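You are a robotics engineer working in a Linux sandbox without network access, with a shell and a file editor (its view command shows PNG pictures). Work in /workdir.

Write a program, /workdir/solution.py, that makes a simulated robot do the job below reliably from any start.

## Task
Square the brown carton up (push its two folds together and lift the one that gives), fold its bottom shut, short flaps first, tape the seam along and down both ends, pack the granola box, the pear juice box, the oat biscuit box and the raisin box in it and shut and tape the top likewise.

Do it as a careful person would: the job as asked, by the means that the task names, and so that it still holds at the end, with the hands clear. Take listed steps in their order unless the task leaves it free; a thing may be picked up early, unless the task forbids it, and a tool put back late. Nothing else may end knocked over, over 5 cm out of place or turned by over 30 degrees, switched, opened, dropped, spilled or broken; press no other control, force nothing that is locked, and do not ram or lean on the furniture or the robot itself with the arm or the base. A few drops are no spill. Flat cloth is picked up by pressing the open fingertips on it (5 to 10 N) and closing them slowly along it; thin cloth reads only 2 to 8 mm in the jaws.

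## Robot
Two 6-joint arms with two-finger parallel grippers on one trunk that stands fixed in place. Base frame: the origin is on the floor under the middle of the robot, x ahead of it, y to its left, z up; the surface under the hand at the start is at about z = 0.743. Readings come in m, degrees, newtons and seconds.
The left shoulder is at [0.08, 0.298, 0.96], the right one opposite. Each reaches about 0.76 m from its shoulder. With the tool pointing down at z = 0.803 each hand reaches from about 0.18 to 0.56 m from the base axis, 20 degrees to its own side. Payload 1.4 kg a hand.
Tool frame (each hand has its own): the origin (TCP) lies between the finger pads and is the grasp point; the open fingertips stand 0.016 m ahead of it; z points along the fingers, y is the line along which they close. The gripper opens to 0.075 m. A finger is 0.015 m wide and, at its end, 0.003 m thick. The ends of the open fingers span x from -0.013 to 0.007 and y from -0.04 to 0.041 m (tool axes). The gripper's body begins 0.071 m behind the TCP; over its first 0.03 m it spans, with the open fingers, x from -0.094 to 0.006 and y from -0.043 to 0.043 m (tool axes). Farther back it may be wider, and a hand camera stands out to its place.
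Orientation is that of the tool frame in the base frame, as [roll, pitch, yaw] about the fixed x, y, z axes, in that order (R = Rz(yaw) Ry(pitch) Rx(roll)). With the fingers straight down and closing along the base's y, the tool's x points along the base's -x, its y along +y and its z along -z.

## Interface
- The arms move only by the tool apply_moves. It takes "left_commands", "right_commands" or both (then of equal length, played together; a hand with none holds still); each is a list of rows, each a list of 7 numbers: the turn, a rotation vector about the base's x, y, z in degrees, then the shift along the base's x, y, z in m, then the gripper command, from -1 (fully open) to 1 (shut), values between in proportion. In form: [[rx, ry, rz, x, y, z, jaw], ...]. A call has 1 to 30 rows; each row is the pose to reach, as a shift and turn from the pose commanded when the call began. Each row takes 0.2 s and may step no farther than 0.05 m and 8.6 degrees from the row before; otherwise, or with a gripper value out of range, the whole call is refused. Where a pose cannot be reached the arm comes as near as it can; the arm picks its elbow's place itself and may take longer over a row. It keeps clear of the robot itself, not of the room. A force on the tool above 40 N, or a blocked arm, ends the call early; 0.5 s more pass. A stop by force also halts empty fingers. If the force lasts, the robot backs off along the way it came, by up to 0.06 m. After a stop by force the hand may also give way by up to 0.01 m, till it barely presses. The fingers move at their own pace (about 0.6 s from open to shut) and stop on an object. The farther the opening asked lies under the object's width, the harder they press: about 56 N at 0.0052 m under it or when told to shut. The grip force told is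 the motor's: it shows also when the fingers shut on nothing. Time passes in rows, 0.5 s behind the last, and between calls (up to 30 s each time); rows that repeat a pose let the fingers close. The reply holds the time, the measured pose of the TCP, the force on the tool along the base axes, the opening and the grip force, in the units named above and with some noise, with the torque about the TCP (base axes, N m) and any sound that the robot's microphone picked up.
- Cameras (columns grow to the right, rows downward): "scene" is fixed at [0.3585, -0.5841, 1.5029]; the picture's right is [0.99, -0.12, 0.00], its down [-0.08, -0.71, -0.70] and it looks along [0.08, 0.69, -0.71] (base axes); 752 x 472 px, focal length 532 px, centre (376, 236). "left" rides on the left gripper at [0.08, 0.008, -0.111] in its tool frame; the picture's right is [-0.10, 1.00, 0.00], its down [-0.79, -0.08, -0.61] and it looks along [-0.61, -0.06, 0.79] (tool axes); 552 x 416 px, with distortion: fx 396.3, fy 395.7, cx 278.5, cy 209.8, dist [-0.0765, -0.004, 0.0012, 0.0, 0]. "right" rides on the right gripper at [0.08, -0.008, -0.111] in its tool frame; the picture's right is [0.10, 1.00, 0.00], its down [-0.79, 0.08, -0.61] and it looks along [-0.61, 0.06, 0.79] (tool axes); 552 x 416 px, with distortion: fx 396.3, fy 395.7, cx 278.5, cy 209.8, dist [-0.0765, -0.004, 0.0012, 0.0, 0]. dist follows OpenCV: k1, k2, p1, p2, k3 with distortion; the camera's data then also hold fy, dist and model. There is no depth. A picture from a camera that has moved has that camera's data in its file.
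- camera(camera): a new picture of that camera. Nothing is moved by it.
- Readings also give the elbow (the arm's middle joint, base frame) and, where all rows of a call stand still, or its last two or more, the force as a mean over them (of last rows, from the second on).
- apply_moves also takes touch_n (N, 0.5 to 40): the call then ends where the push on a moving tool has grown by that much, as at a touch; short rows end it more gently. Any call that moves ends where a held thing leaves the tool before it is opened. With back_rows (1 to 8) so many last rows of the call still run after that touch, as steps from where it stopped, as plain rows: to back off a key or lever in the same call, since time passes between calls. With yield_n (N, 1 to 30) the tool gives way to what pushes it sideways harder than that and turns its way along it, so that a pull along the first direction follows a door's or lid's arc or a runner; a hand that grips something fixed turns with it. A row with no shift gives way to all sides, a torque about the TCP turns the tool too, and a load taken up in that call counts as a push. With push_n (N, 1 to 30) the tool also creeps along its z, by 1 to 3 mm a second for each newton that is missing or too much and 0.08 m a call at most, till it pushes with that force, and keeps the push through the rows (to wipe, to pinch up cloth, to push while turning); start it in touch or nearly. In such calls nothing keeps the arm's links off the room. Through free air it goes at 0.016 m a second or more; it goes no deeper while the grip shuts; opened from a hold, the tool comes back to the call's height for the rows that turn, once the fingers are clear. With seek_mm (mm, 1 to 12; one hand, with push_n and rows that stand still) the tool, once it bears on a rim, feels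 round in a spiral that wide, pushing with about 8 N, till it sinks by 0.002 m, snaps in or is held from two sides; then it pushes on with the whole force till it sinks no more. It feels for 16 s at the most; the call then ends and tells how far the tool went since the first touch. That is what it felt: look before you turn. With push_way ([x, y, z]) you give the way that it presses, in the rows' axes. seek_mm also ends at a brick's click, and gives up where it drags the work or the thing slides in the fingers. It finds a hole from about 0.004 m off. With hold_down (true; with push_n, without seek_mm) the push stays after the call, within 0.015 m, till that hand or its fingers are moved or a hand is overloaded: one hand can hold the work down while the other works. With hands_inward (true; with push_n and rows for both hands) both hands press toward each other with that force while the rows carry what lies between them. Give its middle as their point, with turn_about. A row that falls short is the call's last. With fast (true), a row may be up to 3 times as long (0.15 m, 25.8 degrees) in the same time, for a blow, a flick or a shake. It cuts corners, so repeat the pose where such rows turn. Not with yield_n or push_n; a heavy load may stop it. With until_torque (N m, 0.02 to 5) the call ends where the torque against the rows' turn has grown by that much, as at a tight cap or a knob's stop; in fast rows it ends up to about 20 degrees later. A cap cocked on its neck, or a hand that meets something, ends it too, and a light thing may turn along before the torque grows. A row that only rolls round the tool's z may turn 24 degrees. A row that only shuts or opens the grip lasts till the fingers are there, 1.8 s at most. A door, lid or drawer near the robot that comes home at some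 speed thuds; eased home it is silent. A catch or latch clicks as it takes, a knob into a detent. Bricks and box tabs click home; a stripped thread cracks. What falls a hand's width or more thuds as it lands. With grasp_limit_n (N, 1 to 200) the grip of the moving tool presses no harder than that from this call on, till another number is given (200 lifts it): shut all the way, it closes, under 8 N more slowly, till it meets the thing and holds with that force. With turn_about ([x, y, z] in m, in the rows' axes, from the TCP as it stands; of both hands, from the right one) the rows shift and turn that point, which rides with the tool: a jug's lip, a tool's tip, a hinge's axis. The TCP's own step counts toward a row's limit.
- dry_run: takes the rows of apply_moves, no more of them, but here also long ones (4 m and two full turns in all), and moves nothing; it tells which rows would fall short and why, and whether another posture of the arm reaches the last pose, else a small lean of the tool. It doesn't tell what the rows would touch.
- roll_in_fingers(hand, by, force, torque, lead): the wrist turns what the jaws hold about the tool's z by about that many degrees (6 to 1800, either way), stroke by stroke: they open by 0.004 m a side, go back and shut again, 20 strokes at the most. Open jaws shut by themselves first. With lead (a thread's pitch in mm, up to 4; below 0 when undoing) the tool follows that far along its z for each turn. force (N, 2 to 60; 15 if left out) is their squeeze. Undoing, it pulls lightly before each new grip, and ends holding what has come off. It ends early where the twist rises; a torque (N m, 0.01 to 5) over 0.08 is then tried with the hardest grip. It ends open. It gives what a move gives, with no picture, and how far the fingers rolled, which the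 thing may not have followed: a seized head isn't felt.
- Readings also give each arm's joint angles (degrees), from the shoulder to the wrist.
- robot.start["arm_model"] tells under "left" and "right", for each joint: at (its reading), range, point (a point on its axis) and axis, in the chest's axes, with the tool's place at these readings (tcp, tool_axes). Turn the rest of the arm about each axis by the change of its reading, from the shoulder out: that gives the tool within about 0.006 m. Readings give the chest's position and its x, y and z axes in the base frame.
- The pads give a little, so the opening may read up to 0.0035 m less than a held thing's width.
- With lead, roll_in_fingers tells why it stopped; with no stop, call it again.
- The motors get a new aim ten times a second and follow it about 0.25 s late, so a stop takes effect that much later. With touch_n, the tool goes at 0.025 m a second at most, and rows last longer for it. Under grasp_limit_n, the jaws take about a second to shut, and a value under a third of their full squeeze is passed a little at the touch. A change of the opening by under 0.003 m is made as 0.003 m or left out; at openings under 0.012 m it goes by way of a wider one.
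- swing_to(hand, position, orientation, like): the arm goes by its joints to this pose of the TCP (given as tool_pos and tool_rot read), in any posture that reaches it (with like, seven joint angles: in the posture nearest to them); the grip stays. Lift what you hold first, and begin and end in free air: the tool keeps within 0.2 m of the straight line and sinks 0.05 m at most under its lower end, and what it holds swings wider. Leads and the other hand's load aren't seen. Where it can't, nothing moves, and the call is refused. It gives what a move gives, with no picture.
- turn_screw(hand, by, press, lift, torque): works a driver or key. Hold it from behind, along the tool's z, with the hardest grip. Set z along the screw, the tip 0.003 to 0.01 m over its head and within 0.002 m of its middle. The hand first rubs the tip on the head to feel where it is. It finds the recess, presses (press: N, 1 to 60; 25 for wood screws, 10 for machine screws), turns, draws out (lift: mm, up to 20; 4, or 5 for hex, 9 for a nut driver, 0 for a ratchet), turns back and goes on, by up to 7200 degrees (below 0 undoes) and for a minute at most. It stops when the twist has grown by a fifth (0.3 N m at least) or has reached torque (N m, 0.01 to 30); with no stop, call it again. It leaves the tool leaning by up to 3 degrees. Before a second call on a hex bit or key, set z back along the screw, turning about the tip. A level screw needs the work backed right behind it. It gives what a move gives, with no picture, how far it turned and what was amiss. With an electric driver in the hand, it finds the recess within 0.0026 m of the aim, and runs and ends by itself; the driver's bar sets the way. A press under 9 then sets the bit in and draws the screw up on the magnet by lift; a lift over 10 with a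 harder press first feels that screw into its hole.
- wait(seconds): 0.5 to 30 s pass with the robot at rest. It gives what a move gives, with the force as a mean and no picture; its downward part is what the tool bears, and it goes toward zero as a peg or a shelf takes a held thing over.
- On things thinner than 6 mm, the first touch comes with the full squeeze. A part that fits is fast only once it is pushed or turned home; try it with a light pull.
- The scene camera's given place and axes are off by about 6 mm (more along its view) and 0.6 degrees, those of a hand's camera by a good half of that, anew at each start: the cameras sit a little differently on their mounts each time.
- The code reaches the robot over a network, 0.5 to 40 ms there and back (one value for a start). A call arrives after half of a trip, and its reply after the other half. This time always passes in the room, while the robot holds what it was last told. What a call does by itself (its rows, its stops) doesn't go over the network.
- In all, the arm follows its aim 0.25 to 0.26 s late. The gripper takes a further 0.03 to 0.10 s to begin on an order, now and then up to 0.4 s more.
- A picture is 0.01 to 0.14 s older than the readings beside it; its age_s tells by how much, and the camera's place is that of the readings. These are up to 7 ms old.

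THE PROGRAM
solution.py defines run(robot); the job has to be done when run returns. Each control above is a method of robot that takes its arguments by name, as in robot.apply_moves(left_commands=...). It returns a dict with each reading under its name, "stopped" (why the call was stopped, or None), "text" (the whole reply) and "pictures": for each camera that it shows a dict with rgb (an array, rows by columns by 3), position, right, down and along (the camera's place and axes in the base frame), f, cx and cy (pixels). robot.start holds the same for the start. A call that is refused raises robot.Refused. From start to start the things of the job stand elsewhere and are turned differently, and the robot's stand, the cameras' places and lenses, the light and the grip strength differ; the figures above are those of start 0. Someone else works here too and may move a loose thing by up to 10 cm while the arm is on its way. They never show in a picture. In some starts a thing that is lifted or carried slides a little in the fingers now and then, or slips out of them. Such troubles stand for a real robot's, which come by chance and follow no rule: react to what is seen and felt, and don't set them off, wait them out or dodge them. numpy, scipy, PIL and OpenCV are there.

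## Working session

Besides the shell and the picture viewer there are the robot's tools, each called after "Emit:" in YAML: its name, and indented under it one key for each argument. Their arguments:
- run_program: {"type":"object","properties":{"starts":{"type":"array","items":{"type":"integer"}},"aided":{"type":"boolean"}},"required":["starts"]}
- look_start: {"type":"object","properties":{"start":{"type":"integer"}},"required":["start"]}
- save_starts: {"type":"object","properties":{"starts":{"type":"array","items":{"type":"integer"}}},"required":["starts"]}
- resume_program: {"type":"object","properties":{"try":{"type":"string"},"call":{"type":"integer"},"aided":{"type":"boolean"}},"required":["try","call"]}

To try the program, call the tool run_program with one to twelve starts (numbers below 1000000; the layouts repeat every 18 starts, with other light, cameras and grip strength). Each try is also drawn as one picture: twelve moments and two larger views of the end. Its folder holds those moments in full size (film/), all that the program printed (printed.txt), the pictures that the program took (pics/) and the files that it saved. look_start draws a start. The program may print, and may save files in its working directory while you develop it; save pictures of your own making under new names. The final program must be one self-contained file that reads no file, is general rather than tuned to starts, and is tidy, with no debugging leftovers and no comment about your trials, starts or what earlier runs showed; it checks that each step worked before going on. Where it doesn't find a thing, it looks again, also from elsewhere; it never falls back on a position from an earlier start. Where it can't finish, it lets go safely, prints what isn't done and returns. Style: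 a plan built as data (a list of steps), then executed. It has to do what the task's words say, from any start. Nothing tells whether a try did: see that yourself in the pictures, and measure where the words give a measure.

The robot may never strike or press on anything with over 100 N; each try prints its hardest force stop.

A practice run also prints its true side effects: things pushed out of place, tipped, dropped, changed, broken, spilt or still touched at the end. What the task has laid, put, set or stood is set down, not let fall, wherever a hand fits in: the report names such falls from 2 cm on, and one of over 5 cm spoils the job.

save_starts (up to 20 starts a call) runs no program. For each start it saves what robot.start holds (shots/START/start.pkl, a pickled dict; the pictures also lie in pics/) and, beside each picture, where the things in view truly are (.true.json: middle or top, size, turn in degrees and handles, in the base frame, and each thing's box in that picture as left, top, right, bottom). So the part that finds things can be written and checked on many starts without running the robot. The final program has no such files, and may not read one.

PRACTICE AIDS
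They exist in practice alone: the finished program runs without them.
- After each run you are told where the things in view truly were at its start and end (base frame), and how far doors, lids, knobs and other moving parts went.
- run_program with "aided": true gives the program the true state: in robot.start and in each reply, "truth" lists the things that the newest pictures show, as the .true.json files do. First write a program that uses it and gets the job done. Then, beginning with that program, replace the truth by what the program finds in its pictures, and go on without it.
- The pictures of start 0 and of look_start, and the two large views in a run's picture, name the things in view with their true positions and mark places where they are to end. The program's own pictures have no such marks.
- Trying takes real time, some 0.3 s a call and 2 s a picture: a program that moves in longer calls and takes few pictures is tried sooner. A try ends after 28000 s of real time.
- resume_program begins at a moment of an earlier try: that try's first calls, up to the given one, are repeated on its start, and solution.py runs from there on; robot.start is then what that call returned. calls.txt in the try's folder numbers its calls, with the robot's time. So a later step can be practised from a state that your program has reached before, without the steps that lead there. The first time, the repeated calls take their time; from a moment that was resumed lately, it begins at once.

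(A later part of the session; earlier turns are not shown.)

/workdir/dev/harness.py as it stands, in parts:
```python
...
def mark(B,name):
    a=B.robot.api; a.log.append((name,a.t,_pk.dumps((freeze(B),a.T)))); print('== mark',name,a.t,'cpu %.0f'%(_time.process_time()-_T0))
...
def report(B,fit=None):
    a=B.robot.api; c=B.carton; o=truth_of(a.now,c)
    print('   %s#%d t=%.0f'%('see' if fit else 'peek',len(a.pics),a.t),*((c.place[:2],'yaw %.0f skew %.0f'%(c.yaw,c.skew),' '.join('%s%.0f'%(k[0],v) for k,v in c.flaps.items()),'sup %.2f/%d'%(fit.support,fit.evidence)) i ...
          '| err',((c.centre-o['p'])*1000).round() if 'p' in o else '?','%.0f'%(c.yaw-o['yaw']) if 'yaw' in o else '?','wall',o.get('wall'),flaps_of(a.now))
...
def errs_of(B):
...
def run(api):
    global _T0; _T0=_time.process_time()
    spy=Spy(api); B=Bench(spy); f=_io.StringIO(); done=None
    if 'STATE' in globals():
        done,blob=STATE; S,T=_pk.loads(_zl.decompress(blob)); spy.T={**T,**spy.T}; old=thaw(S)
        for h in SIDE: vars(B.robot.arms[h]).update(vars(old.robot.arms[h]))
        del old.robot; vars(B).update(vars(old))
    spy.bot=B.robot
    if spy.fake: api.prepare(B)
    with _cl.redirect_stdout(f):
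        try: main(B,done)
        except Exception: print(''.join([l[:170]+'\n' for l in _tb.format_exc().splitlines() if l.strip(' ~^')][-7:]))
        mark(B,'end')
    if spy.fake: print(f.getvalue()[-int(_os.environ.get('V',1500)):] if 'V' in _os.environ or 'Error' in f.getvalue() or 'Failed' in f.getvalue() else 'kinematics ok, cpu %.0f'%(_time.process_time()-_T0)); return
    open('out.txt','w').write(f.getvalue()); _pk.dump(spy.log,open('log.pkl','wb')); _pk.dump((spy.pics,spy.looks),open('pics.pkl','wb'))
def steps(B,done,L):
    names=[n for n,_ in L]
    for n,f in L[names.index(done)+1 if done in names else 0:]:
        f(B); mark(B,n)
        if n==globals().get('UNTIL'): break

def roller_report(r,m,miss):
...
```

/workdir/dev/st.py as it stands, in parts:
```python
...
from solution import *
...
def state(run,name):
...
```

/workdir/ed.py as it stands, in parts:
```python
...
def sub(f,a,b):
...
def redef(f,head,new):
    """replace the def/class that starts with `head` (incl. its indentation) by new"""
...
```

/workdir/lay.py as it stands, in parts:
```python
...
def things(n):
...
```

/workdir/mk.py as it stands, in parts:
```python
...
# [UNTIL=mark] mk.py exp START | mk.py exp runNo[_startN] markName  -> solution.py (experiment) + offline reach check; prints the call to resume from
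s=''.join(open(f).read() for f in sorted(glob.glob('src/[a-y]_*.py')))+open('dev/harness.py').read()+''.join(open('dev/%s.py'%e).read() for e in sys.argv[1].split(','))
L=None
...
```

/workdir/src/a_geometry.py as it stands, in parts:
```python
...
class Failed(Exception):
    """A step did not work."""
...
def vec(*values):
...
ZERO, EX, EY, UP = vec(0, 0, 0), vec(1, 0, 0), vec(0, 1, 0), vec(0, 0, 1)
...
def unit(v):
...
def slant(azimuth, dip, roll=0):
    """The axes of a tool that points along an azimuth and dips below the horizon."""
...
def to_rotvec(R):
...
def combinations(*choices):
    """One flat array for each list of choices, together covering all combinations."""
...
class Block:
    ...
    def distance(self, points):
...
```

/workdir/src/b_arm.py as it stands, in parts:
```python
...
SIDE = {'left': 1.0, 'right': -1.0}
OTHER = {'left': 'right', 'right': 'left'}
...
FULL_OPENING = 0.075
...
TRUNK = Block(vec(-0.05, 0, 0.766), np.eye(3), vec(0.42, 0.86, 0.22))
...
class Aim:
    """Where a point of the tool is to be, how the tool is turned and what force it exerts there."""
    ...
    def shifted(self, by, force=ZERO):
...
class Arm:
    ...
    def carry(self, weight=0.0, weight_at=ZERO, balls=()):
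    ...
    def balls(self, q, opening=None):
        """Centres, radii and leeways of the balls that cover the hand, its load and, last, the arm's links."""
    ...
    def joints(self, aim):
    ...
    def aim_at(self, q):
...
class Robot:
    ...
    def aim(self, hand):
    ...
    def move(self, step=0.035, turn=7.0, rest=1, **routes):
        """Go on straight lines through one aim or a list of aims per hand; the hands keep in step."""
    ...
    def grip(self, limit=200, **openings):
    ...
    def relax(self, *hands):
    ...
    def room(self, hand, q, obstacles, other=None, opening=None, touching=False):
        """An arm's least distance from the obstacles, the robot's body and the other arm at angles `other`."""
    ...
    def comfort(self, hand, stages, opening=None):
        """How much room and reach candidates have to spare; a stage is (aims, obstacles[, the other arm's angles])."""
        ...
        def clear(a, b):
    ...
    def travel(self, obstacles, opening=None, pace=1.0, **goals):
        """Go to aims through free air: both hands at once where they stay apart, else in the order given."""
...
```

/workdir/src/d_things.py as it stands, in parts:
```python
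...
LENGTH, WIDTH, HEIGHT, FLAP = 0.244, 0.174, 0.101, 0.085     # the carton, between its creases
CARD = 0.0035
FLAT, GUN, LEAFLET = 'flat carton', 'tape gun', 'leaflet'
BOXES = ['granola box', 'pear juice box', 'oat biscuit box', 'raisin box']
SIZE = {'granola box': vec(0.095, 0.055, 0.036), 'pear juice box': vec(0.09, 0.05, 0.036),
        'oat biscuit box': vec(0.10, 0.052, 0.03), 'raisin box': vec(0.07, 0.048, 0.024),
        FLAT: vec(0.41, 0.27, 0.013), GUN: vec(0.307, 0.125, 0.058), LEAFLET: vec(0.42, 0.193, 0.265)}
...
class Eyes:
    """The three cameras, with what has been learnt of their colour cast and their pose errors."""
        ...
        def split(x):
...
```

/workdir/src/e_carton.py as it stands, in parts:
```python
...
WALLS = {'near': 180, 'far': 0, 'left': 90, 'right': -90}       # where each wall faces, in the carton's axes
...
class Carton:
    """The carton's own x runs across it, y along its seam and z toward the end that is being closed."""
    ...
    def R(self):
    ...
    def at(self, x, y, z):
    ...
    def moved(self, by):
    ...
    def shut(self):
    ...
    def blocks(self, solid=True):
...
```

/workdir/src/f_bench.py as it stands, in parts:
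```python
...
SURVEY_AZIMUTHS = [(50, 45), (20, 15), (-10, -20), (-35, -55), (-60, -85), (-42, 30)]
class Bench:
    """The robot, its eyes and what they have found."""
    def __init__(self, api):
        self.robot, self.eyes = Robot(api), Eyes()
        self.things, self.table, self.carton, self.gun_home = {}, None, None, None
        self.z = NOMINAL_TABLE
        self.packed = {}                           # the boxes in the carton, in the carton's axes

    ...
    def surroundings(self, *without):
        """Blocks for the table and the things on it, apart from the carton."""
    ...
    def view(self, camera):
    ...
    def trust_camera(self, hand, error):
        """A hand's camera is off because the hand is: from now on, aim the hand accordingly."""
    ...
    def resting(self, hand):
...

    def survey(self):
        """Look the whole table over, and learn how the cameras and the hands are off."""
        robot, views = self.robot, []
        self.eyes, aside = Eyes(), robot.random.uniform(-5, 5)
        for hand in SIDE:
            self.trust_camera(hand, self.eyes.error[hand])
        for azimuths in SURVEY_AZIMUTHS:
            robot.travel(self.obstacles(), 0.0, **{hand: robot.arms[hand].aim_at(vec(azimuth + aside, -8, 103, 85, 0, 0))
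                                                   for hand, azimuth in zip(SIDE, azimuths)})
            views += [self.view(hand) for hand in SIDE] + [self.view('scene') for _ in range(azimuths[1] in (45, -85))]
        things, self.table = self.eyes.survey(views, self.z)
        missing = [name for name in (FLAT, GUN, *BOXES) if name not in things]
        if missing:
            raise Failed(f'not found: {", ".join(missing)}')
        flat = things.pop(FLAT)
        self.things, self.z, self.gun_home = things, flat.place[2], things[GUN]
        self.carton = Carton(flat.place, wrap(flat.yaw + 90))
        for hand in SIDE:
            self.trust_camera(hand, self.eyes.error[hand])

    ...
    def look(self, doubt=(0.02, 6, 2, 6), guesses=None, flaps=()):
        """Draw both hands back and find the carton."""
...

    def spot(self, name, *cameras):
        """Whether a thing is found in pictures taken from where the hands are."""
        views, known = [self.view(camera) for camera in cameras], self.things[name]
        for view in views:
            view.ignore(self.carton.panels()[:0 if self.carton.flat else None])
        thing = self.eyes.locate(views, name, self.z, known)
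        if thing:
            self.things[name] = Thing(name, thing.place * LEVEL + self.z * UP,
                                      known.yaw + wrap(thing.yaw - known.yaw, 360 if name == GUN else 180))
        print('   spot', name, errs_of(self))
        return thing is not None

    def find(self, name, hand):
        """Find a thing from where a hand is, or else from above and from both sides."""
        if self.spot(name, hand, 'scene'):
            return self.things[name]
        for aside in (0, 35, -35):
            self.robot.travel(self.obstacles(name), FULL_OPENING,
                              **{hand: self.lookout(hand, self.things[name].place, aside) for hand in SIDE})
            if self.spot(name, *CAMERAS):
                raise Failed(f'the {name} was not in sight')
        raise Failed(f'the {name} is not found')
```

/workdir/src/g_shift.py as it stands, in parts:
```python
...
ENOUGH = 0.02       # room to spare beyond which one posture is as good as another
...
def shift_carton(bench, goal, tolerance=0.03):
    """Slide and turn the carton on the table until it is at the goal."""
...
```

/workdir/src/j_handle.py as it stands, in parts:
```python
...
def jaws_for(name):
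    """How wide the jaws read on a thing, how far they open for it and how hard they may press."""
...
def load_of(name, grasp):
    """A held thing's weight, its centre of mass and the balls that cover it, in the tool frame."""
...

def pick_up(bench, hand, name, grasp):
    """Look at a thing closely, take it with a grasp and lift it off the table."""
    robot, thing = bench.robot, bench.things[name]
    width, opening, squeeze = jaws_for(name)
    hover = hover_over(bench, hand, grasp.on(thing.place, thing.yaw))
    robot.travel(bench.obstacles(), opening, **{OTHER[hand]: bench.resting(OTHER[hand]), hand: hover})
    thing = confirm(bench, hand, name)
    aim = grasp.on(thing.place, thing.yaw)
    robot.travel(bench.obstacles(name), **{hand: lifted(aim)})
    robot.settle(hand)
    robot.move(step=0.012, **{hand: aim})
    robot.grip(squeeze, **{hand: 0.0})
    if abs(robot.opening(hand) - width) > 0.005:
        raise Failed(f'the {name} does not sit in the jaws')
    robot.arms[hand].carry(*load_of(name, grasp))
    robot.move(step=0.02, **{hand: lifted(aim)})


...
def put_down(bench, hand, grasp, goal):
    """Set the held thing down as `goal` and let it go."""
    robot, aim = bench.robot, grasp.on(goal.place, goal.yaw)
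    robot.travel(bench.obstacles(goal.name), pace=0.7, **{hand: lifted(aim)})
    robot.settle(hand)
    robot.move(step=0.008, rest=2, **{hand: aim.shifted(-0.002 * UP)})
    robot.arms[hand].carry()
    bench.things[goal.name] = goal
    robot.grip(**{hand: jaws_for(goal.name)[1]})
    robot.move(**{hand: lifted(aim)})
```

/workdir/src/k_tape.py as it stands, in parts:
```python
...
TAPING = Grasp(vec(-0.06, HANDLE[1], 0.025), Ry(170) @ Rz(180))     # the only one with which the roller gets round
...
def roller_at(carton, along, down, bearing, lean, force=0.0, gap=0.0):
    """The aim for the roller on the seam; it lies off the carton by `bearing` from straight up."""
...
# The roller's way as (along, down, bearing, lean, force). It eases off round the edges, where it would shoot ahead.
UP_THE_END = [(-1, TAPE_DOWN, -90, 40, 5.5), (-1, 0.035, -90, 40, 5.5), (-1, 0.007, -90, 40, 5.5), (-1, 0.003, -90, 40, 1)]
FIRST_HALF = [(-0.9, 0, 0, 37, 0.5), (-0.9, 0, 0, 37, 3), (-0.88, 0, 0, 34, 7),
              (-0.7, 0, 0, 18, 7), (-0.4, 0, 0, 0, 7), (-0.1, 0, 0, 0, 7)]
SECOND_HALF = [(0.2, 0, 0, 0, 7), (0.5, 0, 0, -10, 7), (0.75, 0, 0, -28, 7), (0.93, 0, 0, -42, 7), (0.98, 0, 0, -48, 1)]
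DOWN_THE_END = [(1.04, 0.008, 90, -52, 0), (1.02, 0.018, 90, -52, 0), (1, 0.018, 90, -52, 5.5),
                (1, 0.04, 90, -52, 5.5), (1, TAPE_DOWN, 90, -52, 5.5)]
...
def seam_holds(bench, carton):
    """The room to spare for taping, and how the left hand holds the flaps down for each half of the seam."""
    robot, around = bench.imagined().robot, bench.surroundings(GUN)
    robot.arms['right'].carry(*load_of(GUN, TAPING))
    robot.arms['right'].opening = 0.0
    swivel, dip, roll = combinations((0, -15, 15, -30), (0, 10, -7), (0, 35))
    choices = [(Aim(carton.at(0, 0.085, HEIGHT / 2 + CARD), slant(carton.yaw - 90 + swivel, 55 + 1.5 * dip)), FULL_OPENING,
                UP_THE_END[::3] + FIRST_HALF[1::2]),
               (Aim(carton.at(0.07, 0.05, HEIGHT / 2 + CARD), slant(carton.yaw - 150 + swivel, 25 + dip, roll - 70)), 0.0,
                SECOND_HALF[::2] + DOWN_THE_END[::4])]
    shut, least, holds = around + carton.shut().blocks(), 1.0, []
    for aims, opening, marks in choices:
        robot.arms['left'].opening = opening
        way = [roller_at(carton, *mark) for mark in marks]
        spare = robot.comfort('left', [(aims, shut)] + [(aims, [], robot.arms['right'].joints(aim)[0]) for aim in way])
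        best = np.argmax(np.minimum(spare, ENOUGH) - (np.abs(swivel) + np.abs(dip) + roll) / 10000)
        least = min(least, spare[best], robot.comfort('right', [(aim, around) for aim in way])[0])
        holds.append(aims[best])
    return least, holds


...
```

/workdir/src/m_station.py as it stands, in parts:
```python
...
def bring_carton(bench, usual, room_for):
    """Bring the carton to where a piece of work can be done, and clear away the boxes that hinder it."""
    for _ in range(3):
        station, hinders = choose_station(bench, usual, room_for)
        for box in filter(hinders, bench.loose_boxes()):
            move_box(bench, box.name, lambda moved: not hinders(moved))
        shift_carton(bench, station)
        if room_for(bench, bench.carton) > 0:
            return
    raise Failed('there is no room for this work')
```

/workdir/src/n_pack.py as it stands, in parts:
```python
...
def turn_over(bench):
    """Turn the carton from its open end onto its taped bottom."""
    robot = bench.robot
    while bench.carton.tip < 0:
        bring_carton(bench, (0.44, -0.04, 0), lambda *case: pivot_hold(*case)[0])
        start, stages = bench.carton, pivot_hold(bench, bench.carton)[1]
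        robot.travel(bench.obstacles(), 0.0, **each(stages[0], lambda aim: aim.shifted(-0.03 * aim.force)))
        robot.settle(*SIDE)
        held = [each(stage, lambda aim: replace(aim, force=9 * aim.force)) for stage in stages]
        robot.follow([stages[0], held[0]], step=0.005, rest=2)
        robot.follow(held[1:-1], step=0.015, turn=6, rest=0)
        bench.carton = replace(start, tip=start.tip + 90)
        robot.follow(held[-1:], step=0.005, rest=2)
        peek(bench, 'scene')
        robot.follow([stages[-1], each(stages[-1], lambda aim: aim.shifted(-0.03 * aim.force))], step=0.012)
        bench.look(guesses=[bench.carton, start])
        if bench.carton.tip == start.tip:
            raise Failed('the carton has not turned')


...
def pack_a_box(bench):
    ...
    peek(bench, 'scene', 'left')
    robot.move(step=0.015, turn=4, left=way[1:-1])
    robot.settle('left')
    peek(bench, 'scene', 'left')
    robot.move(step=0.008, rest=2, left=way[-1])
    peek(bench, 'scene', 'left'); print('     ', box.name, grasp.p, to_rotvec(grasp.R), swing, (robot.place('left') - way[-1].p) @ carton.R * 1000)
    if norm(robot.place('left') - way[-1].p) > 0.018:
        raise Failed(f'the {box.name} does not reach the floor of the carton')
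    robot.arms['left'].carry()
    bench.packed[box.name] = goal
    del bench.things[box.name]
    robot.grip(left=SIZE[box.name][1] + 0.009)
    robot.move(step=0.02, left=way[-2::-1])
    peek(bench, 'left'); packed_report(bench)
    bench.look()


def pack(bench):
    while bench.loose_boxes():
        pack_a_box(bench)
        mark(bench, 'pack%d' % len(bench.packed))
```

```bash
cd /workdir && cat > /tmp/e2.py <<'E'
exec(open('dev/st.py').read())
B,T=state('069_start14','end'); B.things.clear()
for a in B.robot.arms.values(): a.twist=np.eye(3)
robot=B.robot; robot.arms['right'].carry(*load_of(GUN, TAPING)); robot.arms['right'].opening=0
def parts(carton):
    around=B.surroundings(); shut=around+carton.shut().blocks(); o=[]
    swivel, dip, roll = combinations(range(-45,61,15), (0, 10, -7,20), (0, 35,70,140))
    choices = [(Aim(carton.at(0, 0.085, HEIGHT / 2 + CARD), slant(carton.yaw - 90 + swivel/2, 55 - dip)), FULL_OPENING, UP_THE_END[::3] + FIRST_HALF[1::2]),
               (Aim(carton.at(0.07, 0.05, HEIGHT / 2 + CARD), slant(carton.yaw - 150 + swivel, 25 + dip, roll - 70)), 0.0, SECOND_HALF[::2] + DOWN_THE_END[::4])]
    for aims, opening, marks in choices:
        robot.arms['left'].opening = opening
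        way = [roller_at(carton, *mark) for mark in marks]
        spare = robot.comfort('left', [(aims, shut)] + [(aims, [], robot.arms['right'].joints(aim)[0]) for aim in way])
        b = np.argmax(np.minimum(spare, ENOUGH) - (np.abs(swivel) + np.abs(dip) + roll) / 30000)
        r=[robot.comfort('right', [(aim, around)])[0] for aim in way]; i=np.argmin(r); q,sl=robot.arms['right'].joints(way[i]); ce,ra,_=robot.arms['right'].balls(q); d=TRUNK.distance(ce)-ra
        o.append('L%d(%d,%d,%d) R%d(m%d sl%d tr%d b%d)'%(spare[b]*1000,swivel[b],dip[b],roll[b],r[i]*1000,i,sl,d.min()*1000,d.argmin()))
    return o
for based in (False,True):
  for x,y,yaw in ((.45,-.2,48),(.45,-.14,48),(.48,-.14,48),(.45,-.08,35),(.45,-.08,60),(.42,-.14,48),(.45,-.02,48),(.48,-.2,35)):
    print(based,x,y,yaw,*parts(replace(B.carton,based=based,place=vec(x,y,B.z),yaw=yaw)))
E
python3 /tmp/e2.py
```

```text
False 0.45 -0.2 48 L30(0,0,0) R-28(m1 sl-14 tr75 b25) L20(0,0,35) R32(m4 sl16 tr70 b11)
False 0.45 -0.14 48 L30(0,0,0) R6(m1 sl3 tr89 b25) L20(0,10,0) R55(m4 sl27 tr70 b11)
False 0.48 -0.14 48 L30(0,0,0) R-24(m1 sl-12 tr74 b25) L20(0,0,35) R58(m4 sl29 tr84 b11)
False 0.45 -0.08 35 L30(0,0,0) R60(m0 sl30 tr123 b25) L-2(30,0,70) R70(m3 sl35 tr129 b11)
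False 0.45 -0.08 60 L30(0,0,0) R-44(m1 sl-22 tr74 b25) L20(0,10,0) R48(m4 sl24 tr68 b11)
False 0.42 -0.14 48 L30(0,0,0) R31(m0 sl15 tr105 b25) L20(0,10,0) R54(m4 sl27 tr64 b11)
False 0.45 -0.02 48 L30(0,0,0) R44(m1 sl22 tr109 b25) L11(30,-7,35) R70(m4 sl44 tr70 b11)
False 0.48 -0.2 35 L30(0,0,0) R23(m1 sl11 tr101 b25) L13(15,-7,35) R69(m4 sl34 tr95 b11)
True 0.45 -0.2 48 L30(0,0,0) R-12(m1 sl-6 tr61 b25) L20(0,10,0) R7(m4 sl7 tr7 b11)
True 0.45 -0.14 48 L30(0,0,0) R33(m0 sl16 tr83 b25) L20(0,10,0) R7(m4 sl14 tr7 b11)
True 0.48 -0.14 48 L30(0,0,0) R0(m1 sl0 tr64 b25) L20(0,0,35) R28(m4 sl14 tr36 b11)
True 0.45 -0.08 35 L30(0,0,0) R41(m0 sl30 tr111 b25) L2(30,10,35) R25(m4 sl34 tr25 b11)
True 0.45 -0.08 60 L30(0,0,0) R-19(m1 sl-9 tr60 b25) L20(0,10,0) R1(m4 sl11 tr1 b11)
True 0.42 -0.14 48 L30(0,0,0) R31(m0 sl15 tr95 b25) L20(0,10,0) R-18(m4 sl15 tr-18 b11)
True 0.45 -0.02 48 L30(0,0,0) R41(m0 sl28 tr94 b25) L19(30,0,35) R7(m4 sl29 tr7 b11)
True 0.48 -0.2 35 L30(0,0,0) R39(m0 sl19 tr89 b25) L16(30,0,35) R36(m4 sl18 tr49 b18)
```

```bash
cd /workdir && cat > src/y_plan.py <<'E'


# ---------------------------------------------------------------- the plan

ATTEMPTS = 5


def back_off(bench, hand):
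    """Draw a hand out of whatever it is at, always toward more room."""
    robot = bench.robot
    obstacles = bench.surroundings(*bench.held) + (bench.carton.blocks(solid=False) if bench.carton else [])
    aims = [robot.aim(hand).shifted(ZERO)]
    ways = unit(vec(*combinations((-1, 0, 1), (-1, 0, 1), (0.1, 1))))
    for _ in range(8):
        options = aims[-1].shifted(0.025 * ways)
        spare = robot.comfort(hand, [(options, obstacles, robot.arms[OTHER[hand]].q)])
        best = np.argmax(spare + 0.01 * ways @ (UP - options.R[:, 2]) - (robot.arms[hand].joints(options)[1] < 0))
        if robot.arms[hand].joints(options[best])[1] < 0:
            break
        aims.append(options[best])
        if spare[best] > 0.055:
            break
    robot.relax(hand)
    robot.move(step=0.012, **{hand: aims})


def recover(bench):
    """After a mishap: draw back, put down what is still held, and find what has moved."""
    for hand in SIDE:
        back_off(bench, hand)
    for name, (hand, grasp) in list(bench.held.items()):
        if sits_in_jaws(bench, hand, name):
            put_down(bench, hand, grasp, bench.things[name])
        else:
            let_go(bench, name)
            bench.search(name)
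    if bench.carton:
        bench.look(flaps=() if bench.carton.tip else WALLS)


def look_round(bench):
    bench.survey()


def clear_hands(bench):
    bench.robot.travel(bench.obstacles(), FULL_OPENING, **{hand: bench.resting(hand) for hand in SIDE})


PLAN = [('look the table over', look_round),
        ('square the carton up', square_up),
        ('stand it up, bottom uppermost', stand_up),
        ('fold the short bottom flaps', fold_short_flaps),
        ('fold the long bottom flaps', fold_long_flaps),
        ('tape the bottom', tape_seam),
        ('turn the carton over', turn_over),
        *(('pack a box', pack_a_box) for _ in BOXES),
        ('fold the short top flaps', fold_short_flaps),
        ('fold the long top flaps', fold_long_flaps),
        ('tape the top', tape_seam),
        ('put the tape gun back', put_gun_back),
        ('draw the hands clear', clear_hands)]


def works(bench, what, action):
    try:
        action(bench)
    except (Failed, bench.robot.api.Refused) as mishap:
        print(f'{what}: {mishap}')
        return False
    return True


def carry_out(bench, what, action):
    for _ in range(ATTEMPTS):
        if works(bench, what, action):
            return True
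        if not any(works(bench, 'recover', recover) for _ in range(3)):
            break
    return False


def run(robot):
    bench = Bench(robot)
    for i, step in enumerate(PLAN):
        if not carry_out(bench, *step):
            works(bench, *PLAN[-1])
            print('Not done:', '; '.join(what for what, _ in PLAN[i:-1]))
            return
E
python3 - <<'E'
from ed import *
s=open('src/k_tape.py').read()
s=s.replace("-90, 40,","-90, 32,").replace("(-0.9, 0, 0, 37, 0.5), (-0.9, 0, 0, 37, 3), (-0.88, 0, 0, 34, 7)","(-0.9, 0, 0, 30, 0.5), (-0.9, 0, 0, 30, 3), (-0.88, 0, 0, 28, 7)").replace("(-0.7, 0, 0, 18, 7)","(-0.7, 0, 0, 16, 7)").replace("(0, -15, 15, -30), (0, 10, -7)","(0, -15, 15, 30), (0, 10, -7)").replace("carton.yaw - 90 + swivel, 55 + 1.5 * dip","carton.yaw - 90 + swivel, 55 + dip")
open('src/k_tape.py','w').write(s)
sub('j','''    if abs(robot.opening(hand) - width) > 0.005:
        raise Failed(f'the {name} does not sit in the jaws')
    robot.arms[hand].carry(*load_of(name, grasp))
''','''    if not sits_in_jaws(bench, hand, name):
        robot.grip(**{hand: opening})
        raise Failed(f'the {name} does not sit in the jaws')
    robot.arms[hand].carry(*load_of(name, grasp))
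    bench.held[name] = hand, grasp
''')
sub('j','    width, opening, squeeze =','    _, opening, squeeze =')
sub('j','''def pick_up(''','''def sits_in_jaws(bench, hand, name):
    return abs(bench.robot.opening(hand) - jaws_for(name)[0]) < 0.005


def let_go(bench, name, opening=None):
    hand, _ = bench.held.pop(name)
    bench.robot.arms[hand].carry()
    bench.robot.grip(**{hand: opening or jaws_for(name)[1]})


def pick_up(''')
sub('j','''    robot.arms[hand].carry()
    bench.things[goal.name] = goal
    robot.grip(**{hand: jaws_for(goal.name)[1]})
''','''    bench.things[goal.name] = goal
    let_go(bench, goal.name)
''')
sub('n','''    robot.arms['left'].carry()
''','')
sub('n',"    robot.grip(left=SIZE[box.name][1] + 0.009)\n","    let_go(bench, box.name, SIZE[box.name][1] + 0.009)\n")
sub('n','''    robot = bench.robot
    while bench.carton.tip < 0:''','''    robot = bench.robot
    if not bench.carton.based:
        bench.carton = Carton(bench.carton.place, bench.carton.yaw, tip=-180.0, skew=0.0, based=True)
    while bench.carton.tip < 0:''')
s=open('src/n_pack.py').read(); open('src/n_pack.py','w').write(s[:s.index('\n\ndef pack(bench)')])
sub('f','''        self.packed = {}  ''','''        self.held = {}                             # for a thing in the jaws: the hand and its grasp
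        self.packed = {}  ''')
redef('f','    def find(','''
    def search(self, name):
        """Look for a thing all over the table."""
        if not self.spot(name, self.tour(self.obstacles(name))):
            raise Failed(f'the {name} is not found')

    def find(self, name, hand):
        """Find a thing from where a hand is; where it is not in sight, search for it."""
        if not self.spot(name, [self.view(hand), self.view('scene')]):
            self.search(name)
            raise Failed(f'the {name} was not where it had been')
        return self.things[name]
''')
sub('f','''    def spot(self, name, *cameras):
        """Whether a thing is found in pictures taken from where the hands are."""
        views, known = [self.view(camera) for camera in cameras], self.things[name]
''','''    def spot(self, name, views):
        """Whether a thing is found in some pictures."""
        known = self.things[name]
''')
sub('f','''    def survey(self):
        """Look the whole table over, and learn how the cameras and the hands are off."""
        robot, views = self.robot, []
        self.eyes, aside = Eyes(), robot.random.uniform(-5, 5)
        for hand in SIDE:
            self.trust_camera(hand, self.eyes.error[hand])
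        for azimuths in SURVEY_AZIMUTHS:
            robot.travel(self.obstacles(), 0.0, **{hand: robot.arms[hand].aim_at(vec(azimuth + aside, -8, 103, 85, 0, 0))
                                                   for hand, azimuth in zip(SIDE, azimuths)})
            views += [self.view(hand) for hand in SIDE] + [self.view('scene') for _ in range(azimuths[1] in (45, -85))]
        things, self.table = self.eyes.survey(views, self.z)
''','''    def tour(self, obstacles):
        """Pictures of the whole table, each time from slightly different places."""
        robot, views, aside = self.robot, [], self.robot.random.uniform(-5, 5)
        for azimuths in SURVEY_AZIMUTHS:
            robot.travel(obstacles, 0.0, **{hand: robot.arms[hand].aim_at(vec(azimuth + aside, -8, 103, 85, 0, 0))
                                            for hand, azimuth in zip(SIDE, azimuths)})
            views += [self.view(hand) for hand in SIDE] + [self.view('scene') for _ in range(azimuths[1] in (45, -85))]
        return views

    def survey(self):
        """Look the whole table over, and learn how the cameras and the hands are off."""
        self.eyes = Eyes()
        things, self.table = self.eyes.survey(self.tour(self.obstacles()), self.z)
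''')
sub('m','''    for _ in range(3):
        station, hinders''','''    for tolerance in (0.03, 0.015, 0.01):
        station, hinders''')
sub('m','shift_carton(bench, station)','shift_carton(bench, station, tolerance)')
sub('dev/harness.py','''def steps(B,done,L):
    names=[n for n,_ in L]
    for n,f in L[names.index(done)+1 if done in names else 0:]:
        f(B); mark(B,n)
        if n==globals().get('UNTIL'): break
''','''NAMES='survey square stand shorts longs tape flip pack1 pack2 pack3 pack4 shorts2 longs2 tape2 home clear'.split()
def main(B,done):
    for n,step in list(zip(NAMES,PLAN))[NAMES.index(done)+1 if done in NAMES else 0:]:
        if not carry_out(B,*step): print('GAVE UP (Failed) at',n); break
        mark(B,n)
        if n=='survey': print(errs_of(B),{h:to_rotvec(a.twist).round(1) for h,a in B.robot.arms.items()}); report(B)
        if n==globals().get('UNTIL'): break
''')
sub('dev/harness.py',"del old.robot; vars(B).update(vars(old))","del old.robot; vars(old).pop('stations',0); vars(B).update(vars(old))")
open('dev/p.py','w').write('')
E
V=5000 python3 mk.py p 070_start14 flip
```

```text
runs/070_start14 ['293']
  > choose_station (0.47 -0.06 0) -> (0.41 -0.07 -40) spare 0.015
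  > plan_shift (0.47 -0.06 0) -> (0.41 -0.07 -40)
  > pick_up raisin box (0.52 0.27 90) off 0.000 dip 70
      raisin box [0.    0.    0.021] [  0. 160.   0.] -12 [-0. -0.  0.]
     packed:
== mark pack1 455.5 cpu 3
  > choose_station (0.41 -0.07 -40) -> (0.41 -0.07 -40) spare 0.015
  > pick_up pear juice box (0.31 0.31 327) off 0.015 dip 55
      pear juice box [0.015 0.    0.028] [  0. 145.   0.] -12 [-0.  0.  0.]
     packed:
== mark pack2 486.5 cpu 4
  > choose_station (0.41 -0.07 -40) -> (0.41 -0.07 -40) spare 0.015
  > pick_up granola box (0.36 0.13 25) off 0.015 dip 55
      granola box [0.015 0.    0.028] [  0. 145.   0.] -12 [ 0. -0.  0.]
     packed:
== mark pack3 518.7 cpu 4
  > choose_station (0.41 -0.07 -40) -> (0.41 -0.07 -40) spare 0.015
  > drag_box oat biscuit box (0.60 0.20 81) -> (0.55 0.26 81)
  > pick_up oat biscuit box (0.55 0.26 81) off 0.015 dip 55
      oat biscuit box [0.015 0.    0.022] [  0. 145.   0.] -12 [-0.  0.  0.]
     packed:
== mark pack4 558.8 cpu 6
  > choose_station (0.41 -0.07 -40) -> (0.43 -0.06 0) spare 0.051
  > plan_shift (0.41 -0.07 -40) -> (0.43 -0.06 0)
== mark shorts2 601.5 cpu 7
  > choose_station (0.43 -0.06 0) -> (0.45 -0.15 38) spare 0.016
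  > plan_shift (0.43 -0.06 0) -> (0.45 -0.15 38)
== mark longs2 652.4 cpu 8
  > choose_station (0.45 -0.15 38) -> (0.45 -0.15 38) spare 0.020
  > pick_up tape gun (0.42 -0.45 54) off -0.060 dip 80
  > put_down (0.42 -0.45 54)
== mark tape2 743.5 cpu 9
  > pick_up tape gun (0.42 -0.45 54) off -0.080 dip 80
  > put_down (0.55 -0.50 341)
== mark home 765.2 cpu 9
== mark clear 767.9 cpu 9
== mark end 767.9 cpu 9
```

```bash
cd /workdir && ls && wc -l src/*.py && cat mk.py && cat out.sh
```

```text
crop.py
dev
ed.py
lay.py
mk.py
mont.py
old
out.sh
pics
runs
sc.py
shots
show.sh
solution.py
src
start0
v
   116 src/a_geometry.py
   344 src/b_arm.py
   193 src/c_view.py
   271 src/d_things.py
   106 src/e_carton.py
   148 src/f_bench.py
    97 src/g_shift.py
   117 src/h_square.py
   124 src/i_fold.py
   108 src/j_handle.py
   132 src/k_tape.py
    89 src/l_boxes.py
    45 src/m_station.py
   131 src/n_pack.py
    88 src/y_plan.py
  2109 total
import sys,pickle,glob,json,zlib,os,numpy as np
# [UNTIL=mark] mk.py exp START | mk.py exp runNo[_startN] markName  -> solution.py (experiment) + offline reach check; prints the call to resume from
s=''.join(open(f).read() for f in sorted(glob.glob('src/[a-y]_*.py')))+open('dev/harness.py').read()+''.join(open('dev/%s.py'%e).read() for e in sys.argv[1].split(','))
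L=None
if len(sys.argv)>3:
    d=glob.glob('runs/%s*'%sys.argv[2])[0]; n=int(d.split('start')[1])
    L=[x for x in pickle.load(open(d+'/log.pkl','rb')) if x[0]==sys.argv[3]][-1]
    c=[l.split() for l in open(d+'/calls.txt') if l[0].isdigit()]
    print(d,[x[0] for x in c if abs(float(x[1])-L[1])<0.11 and x[3]!='camera'])
    s+='\nSTATE=%r\n'%((os.environ.get('AS',L[0]),zlib.compress(L[2])),)
else: n=int(sys.argv[2])
if os.environ.get('UNTIL'): s+='\nUNTIL=%r\n'%os.environ['UNTIL']
open('solution.py','w').write(s)
if os.environ.get('NOFAKE'): sys.exit()
import solution as S
exec(open('dev/fake.py').read())
S.run(Fake(n,L))
#!/bin/bash
# out.sh : out.txt of all starts of the latest run
n=$(ls runs | tail -1 | cut -c1-3); for d in runs/${1:-$n}*; do echo "#### $d"; cut -c1-${W:-220} $d/out.txt | grep -v "${X:-^$}" | tail -${N:-80}; done
```

Emit:
resume_program:
  try: "070_start14"
  call: 293
  aided: true

```text
start 14: the program ran to its end; ended at 1166 s after 474 calls; force stops 0; side effects: none; picture: runs/071_start14/film.png
truly, at the start (base frame, m): brown carton middle [0.406, -0.132, 0.732], turned -104.0 degrees; granola box middle [0.365, 0.134, 0.749], turned 25.0 degrees; brown carton inside top [0.362, -0.121, 0.819], turned -104.0 degrees; pear juice box middle [0.308, 0.313, 0.749], turned 147.0 degrees; oat biscuit box middle [0.606, 0.206, 0.746], turned 83.0 degrees; raisin box middle [0.521, 0.278, 0.743], turned 93.0 degrees; brown carton left bottom flap middle [0.327, -0.076, 0.739], turned to 0.0 degrees (shut 90.0, open 0.0); brown carton front bottom flap middle [0.315, -0.109, 0.732], turned to 0.0 degrees (shut 90.0, open 0.0); brown carton left wall middle [0.414, -0.098, 0.739], turned to 2.0 degrees (shut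 90.0, open 0.0); brown carton back bottom flap middle [0.272, -0.274, 0.742], turned to 0.0 degrees (shut 90.0, open 0.0); brown carton right bottom flap middle [0.267, -0.309, 0.735], turned to -0.0 degrees (shut 90.0, open 0.0); brown carton back wall middle [0.363, -0.297, 0.742], turned to 178.0 degrees (shut 90.0, open 0.0); brown carton left top flap middle [0.502, -0.121, 0.739], turned to 0.0 degrees (shut 90.0, open 0.0); brown carton front top flap middle [0.497, -0.156, 0.732], turned to 0.0 degrees (shut 90.0, open 0.0); brown carton right wall middle [0.355, -0.331, 0.735], turned to 2.0 degrees (shut 90.0, open 0.0); brown carton back top flap middle [0.454, -0.32, 0.742], turned to 0.0 degrees (shut 90.0, open 0.0)
truly, at the end (base frame, m): brown carton middle [0.505, -0.081, 0.783], turned -38.0 degrees; granola box middle [0.479, -0.218, 0.756], turned -39.0 degrees; pear juice box middle [0.521, -0.156, 0.756], turned 142.0 degrees; oat biscuit box middle [0.378, -0.137, 0.753], turned 141.0 degrees; brown carton back top flap middle [0.399, -0.218, 0.877], turned to 1.3 degrees (shut 90.0, open 0.0); brown carton left top flap middle [0.364, -0.081, 0.872], turned to 14.1 degrees (shut 90.0, open 0.0); brown carton back wall middle [0.398, -0.219, 0.783], turned to 90.5 degrees (shut 90.0, open 0.0); brown carton left wall middle [0.355, -0.075, 0.783], turned to 89.5 degrees (shut 90.0, open 0.0); brown carton right top flap middle [0.52, -0.204, 0.855], turned to 53.8 degrees (shut 90.0, open 0.0); brown carton front top flap middle [0.504, -0.082, 0.877], turned to 1.0 degrees (shut 90.0, open 0.0); brown carton left bottom flap middle [0.39, -0.102, 0.736], turned to 89.7 degrees (shut 90.0, open 0.0); red tape gun middle [0.419, -0.446,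 0.76], turned 54.0 degrees; brown carton right wall middle [0.547, -0.225, 0.783], turned to 89.5 degrees (shut 90.0, open 0.0); brown carton front bottom flap middle [0.478, -0.115, 0.732], turned to 89.9 degrees (shut 90.0, open 0.0); brown carton right bottom flap middle [0.513, -0.199, 0.736], turned to 89.7 degrees (shut 90.0, open 0.0)
truly, parts that move: brown carton left bottom flap turns from 90 (shut) to 0 (open) degrees: 0 at the start, 0 to 89.8 on the way, 89.7 at the end; brown carton front bottom flap turns from 90 (shut) to 0 (open) degrees: 0 at the start, 0 to 90.2 on the way, 89.9 at the end; brown carton left wall turns from 90 (shut) to 0 (open) degrees: 2 at the start, 2 to 90 on the way, 89.5 at the end; brown carton back bottom flap turns from 90 (shut) to 0 (open) degrees: 0 at the start, 0 to 90.2 on the way, 90.1 at the end; brown carton right bottom flap turns from 90 (shut) to 0 (open) degrees: -0 at the start, -0 to 89.9 on the way, 89.7 at the end; brown carton back wall turns from 90 (shut) to 0 (open) degrees: 178 at the start, 90 to 178 on the way, 90.5 at the end; brown carton left top flap turns from 90 (shut) to 0 (open) degrees: 0 at the start, 0 to 31.9 on the way, 14.1 at the end; brown carton front top flap turns from 90 (shut) to 0 (open) degrees: 0 at the start, 0 to 1.3 on the way, 1 at the end
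```

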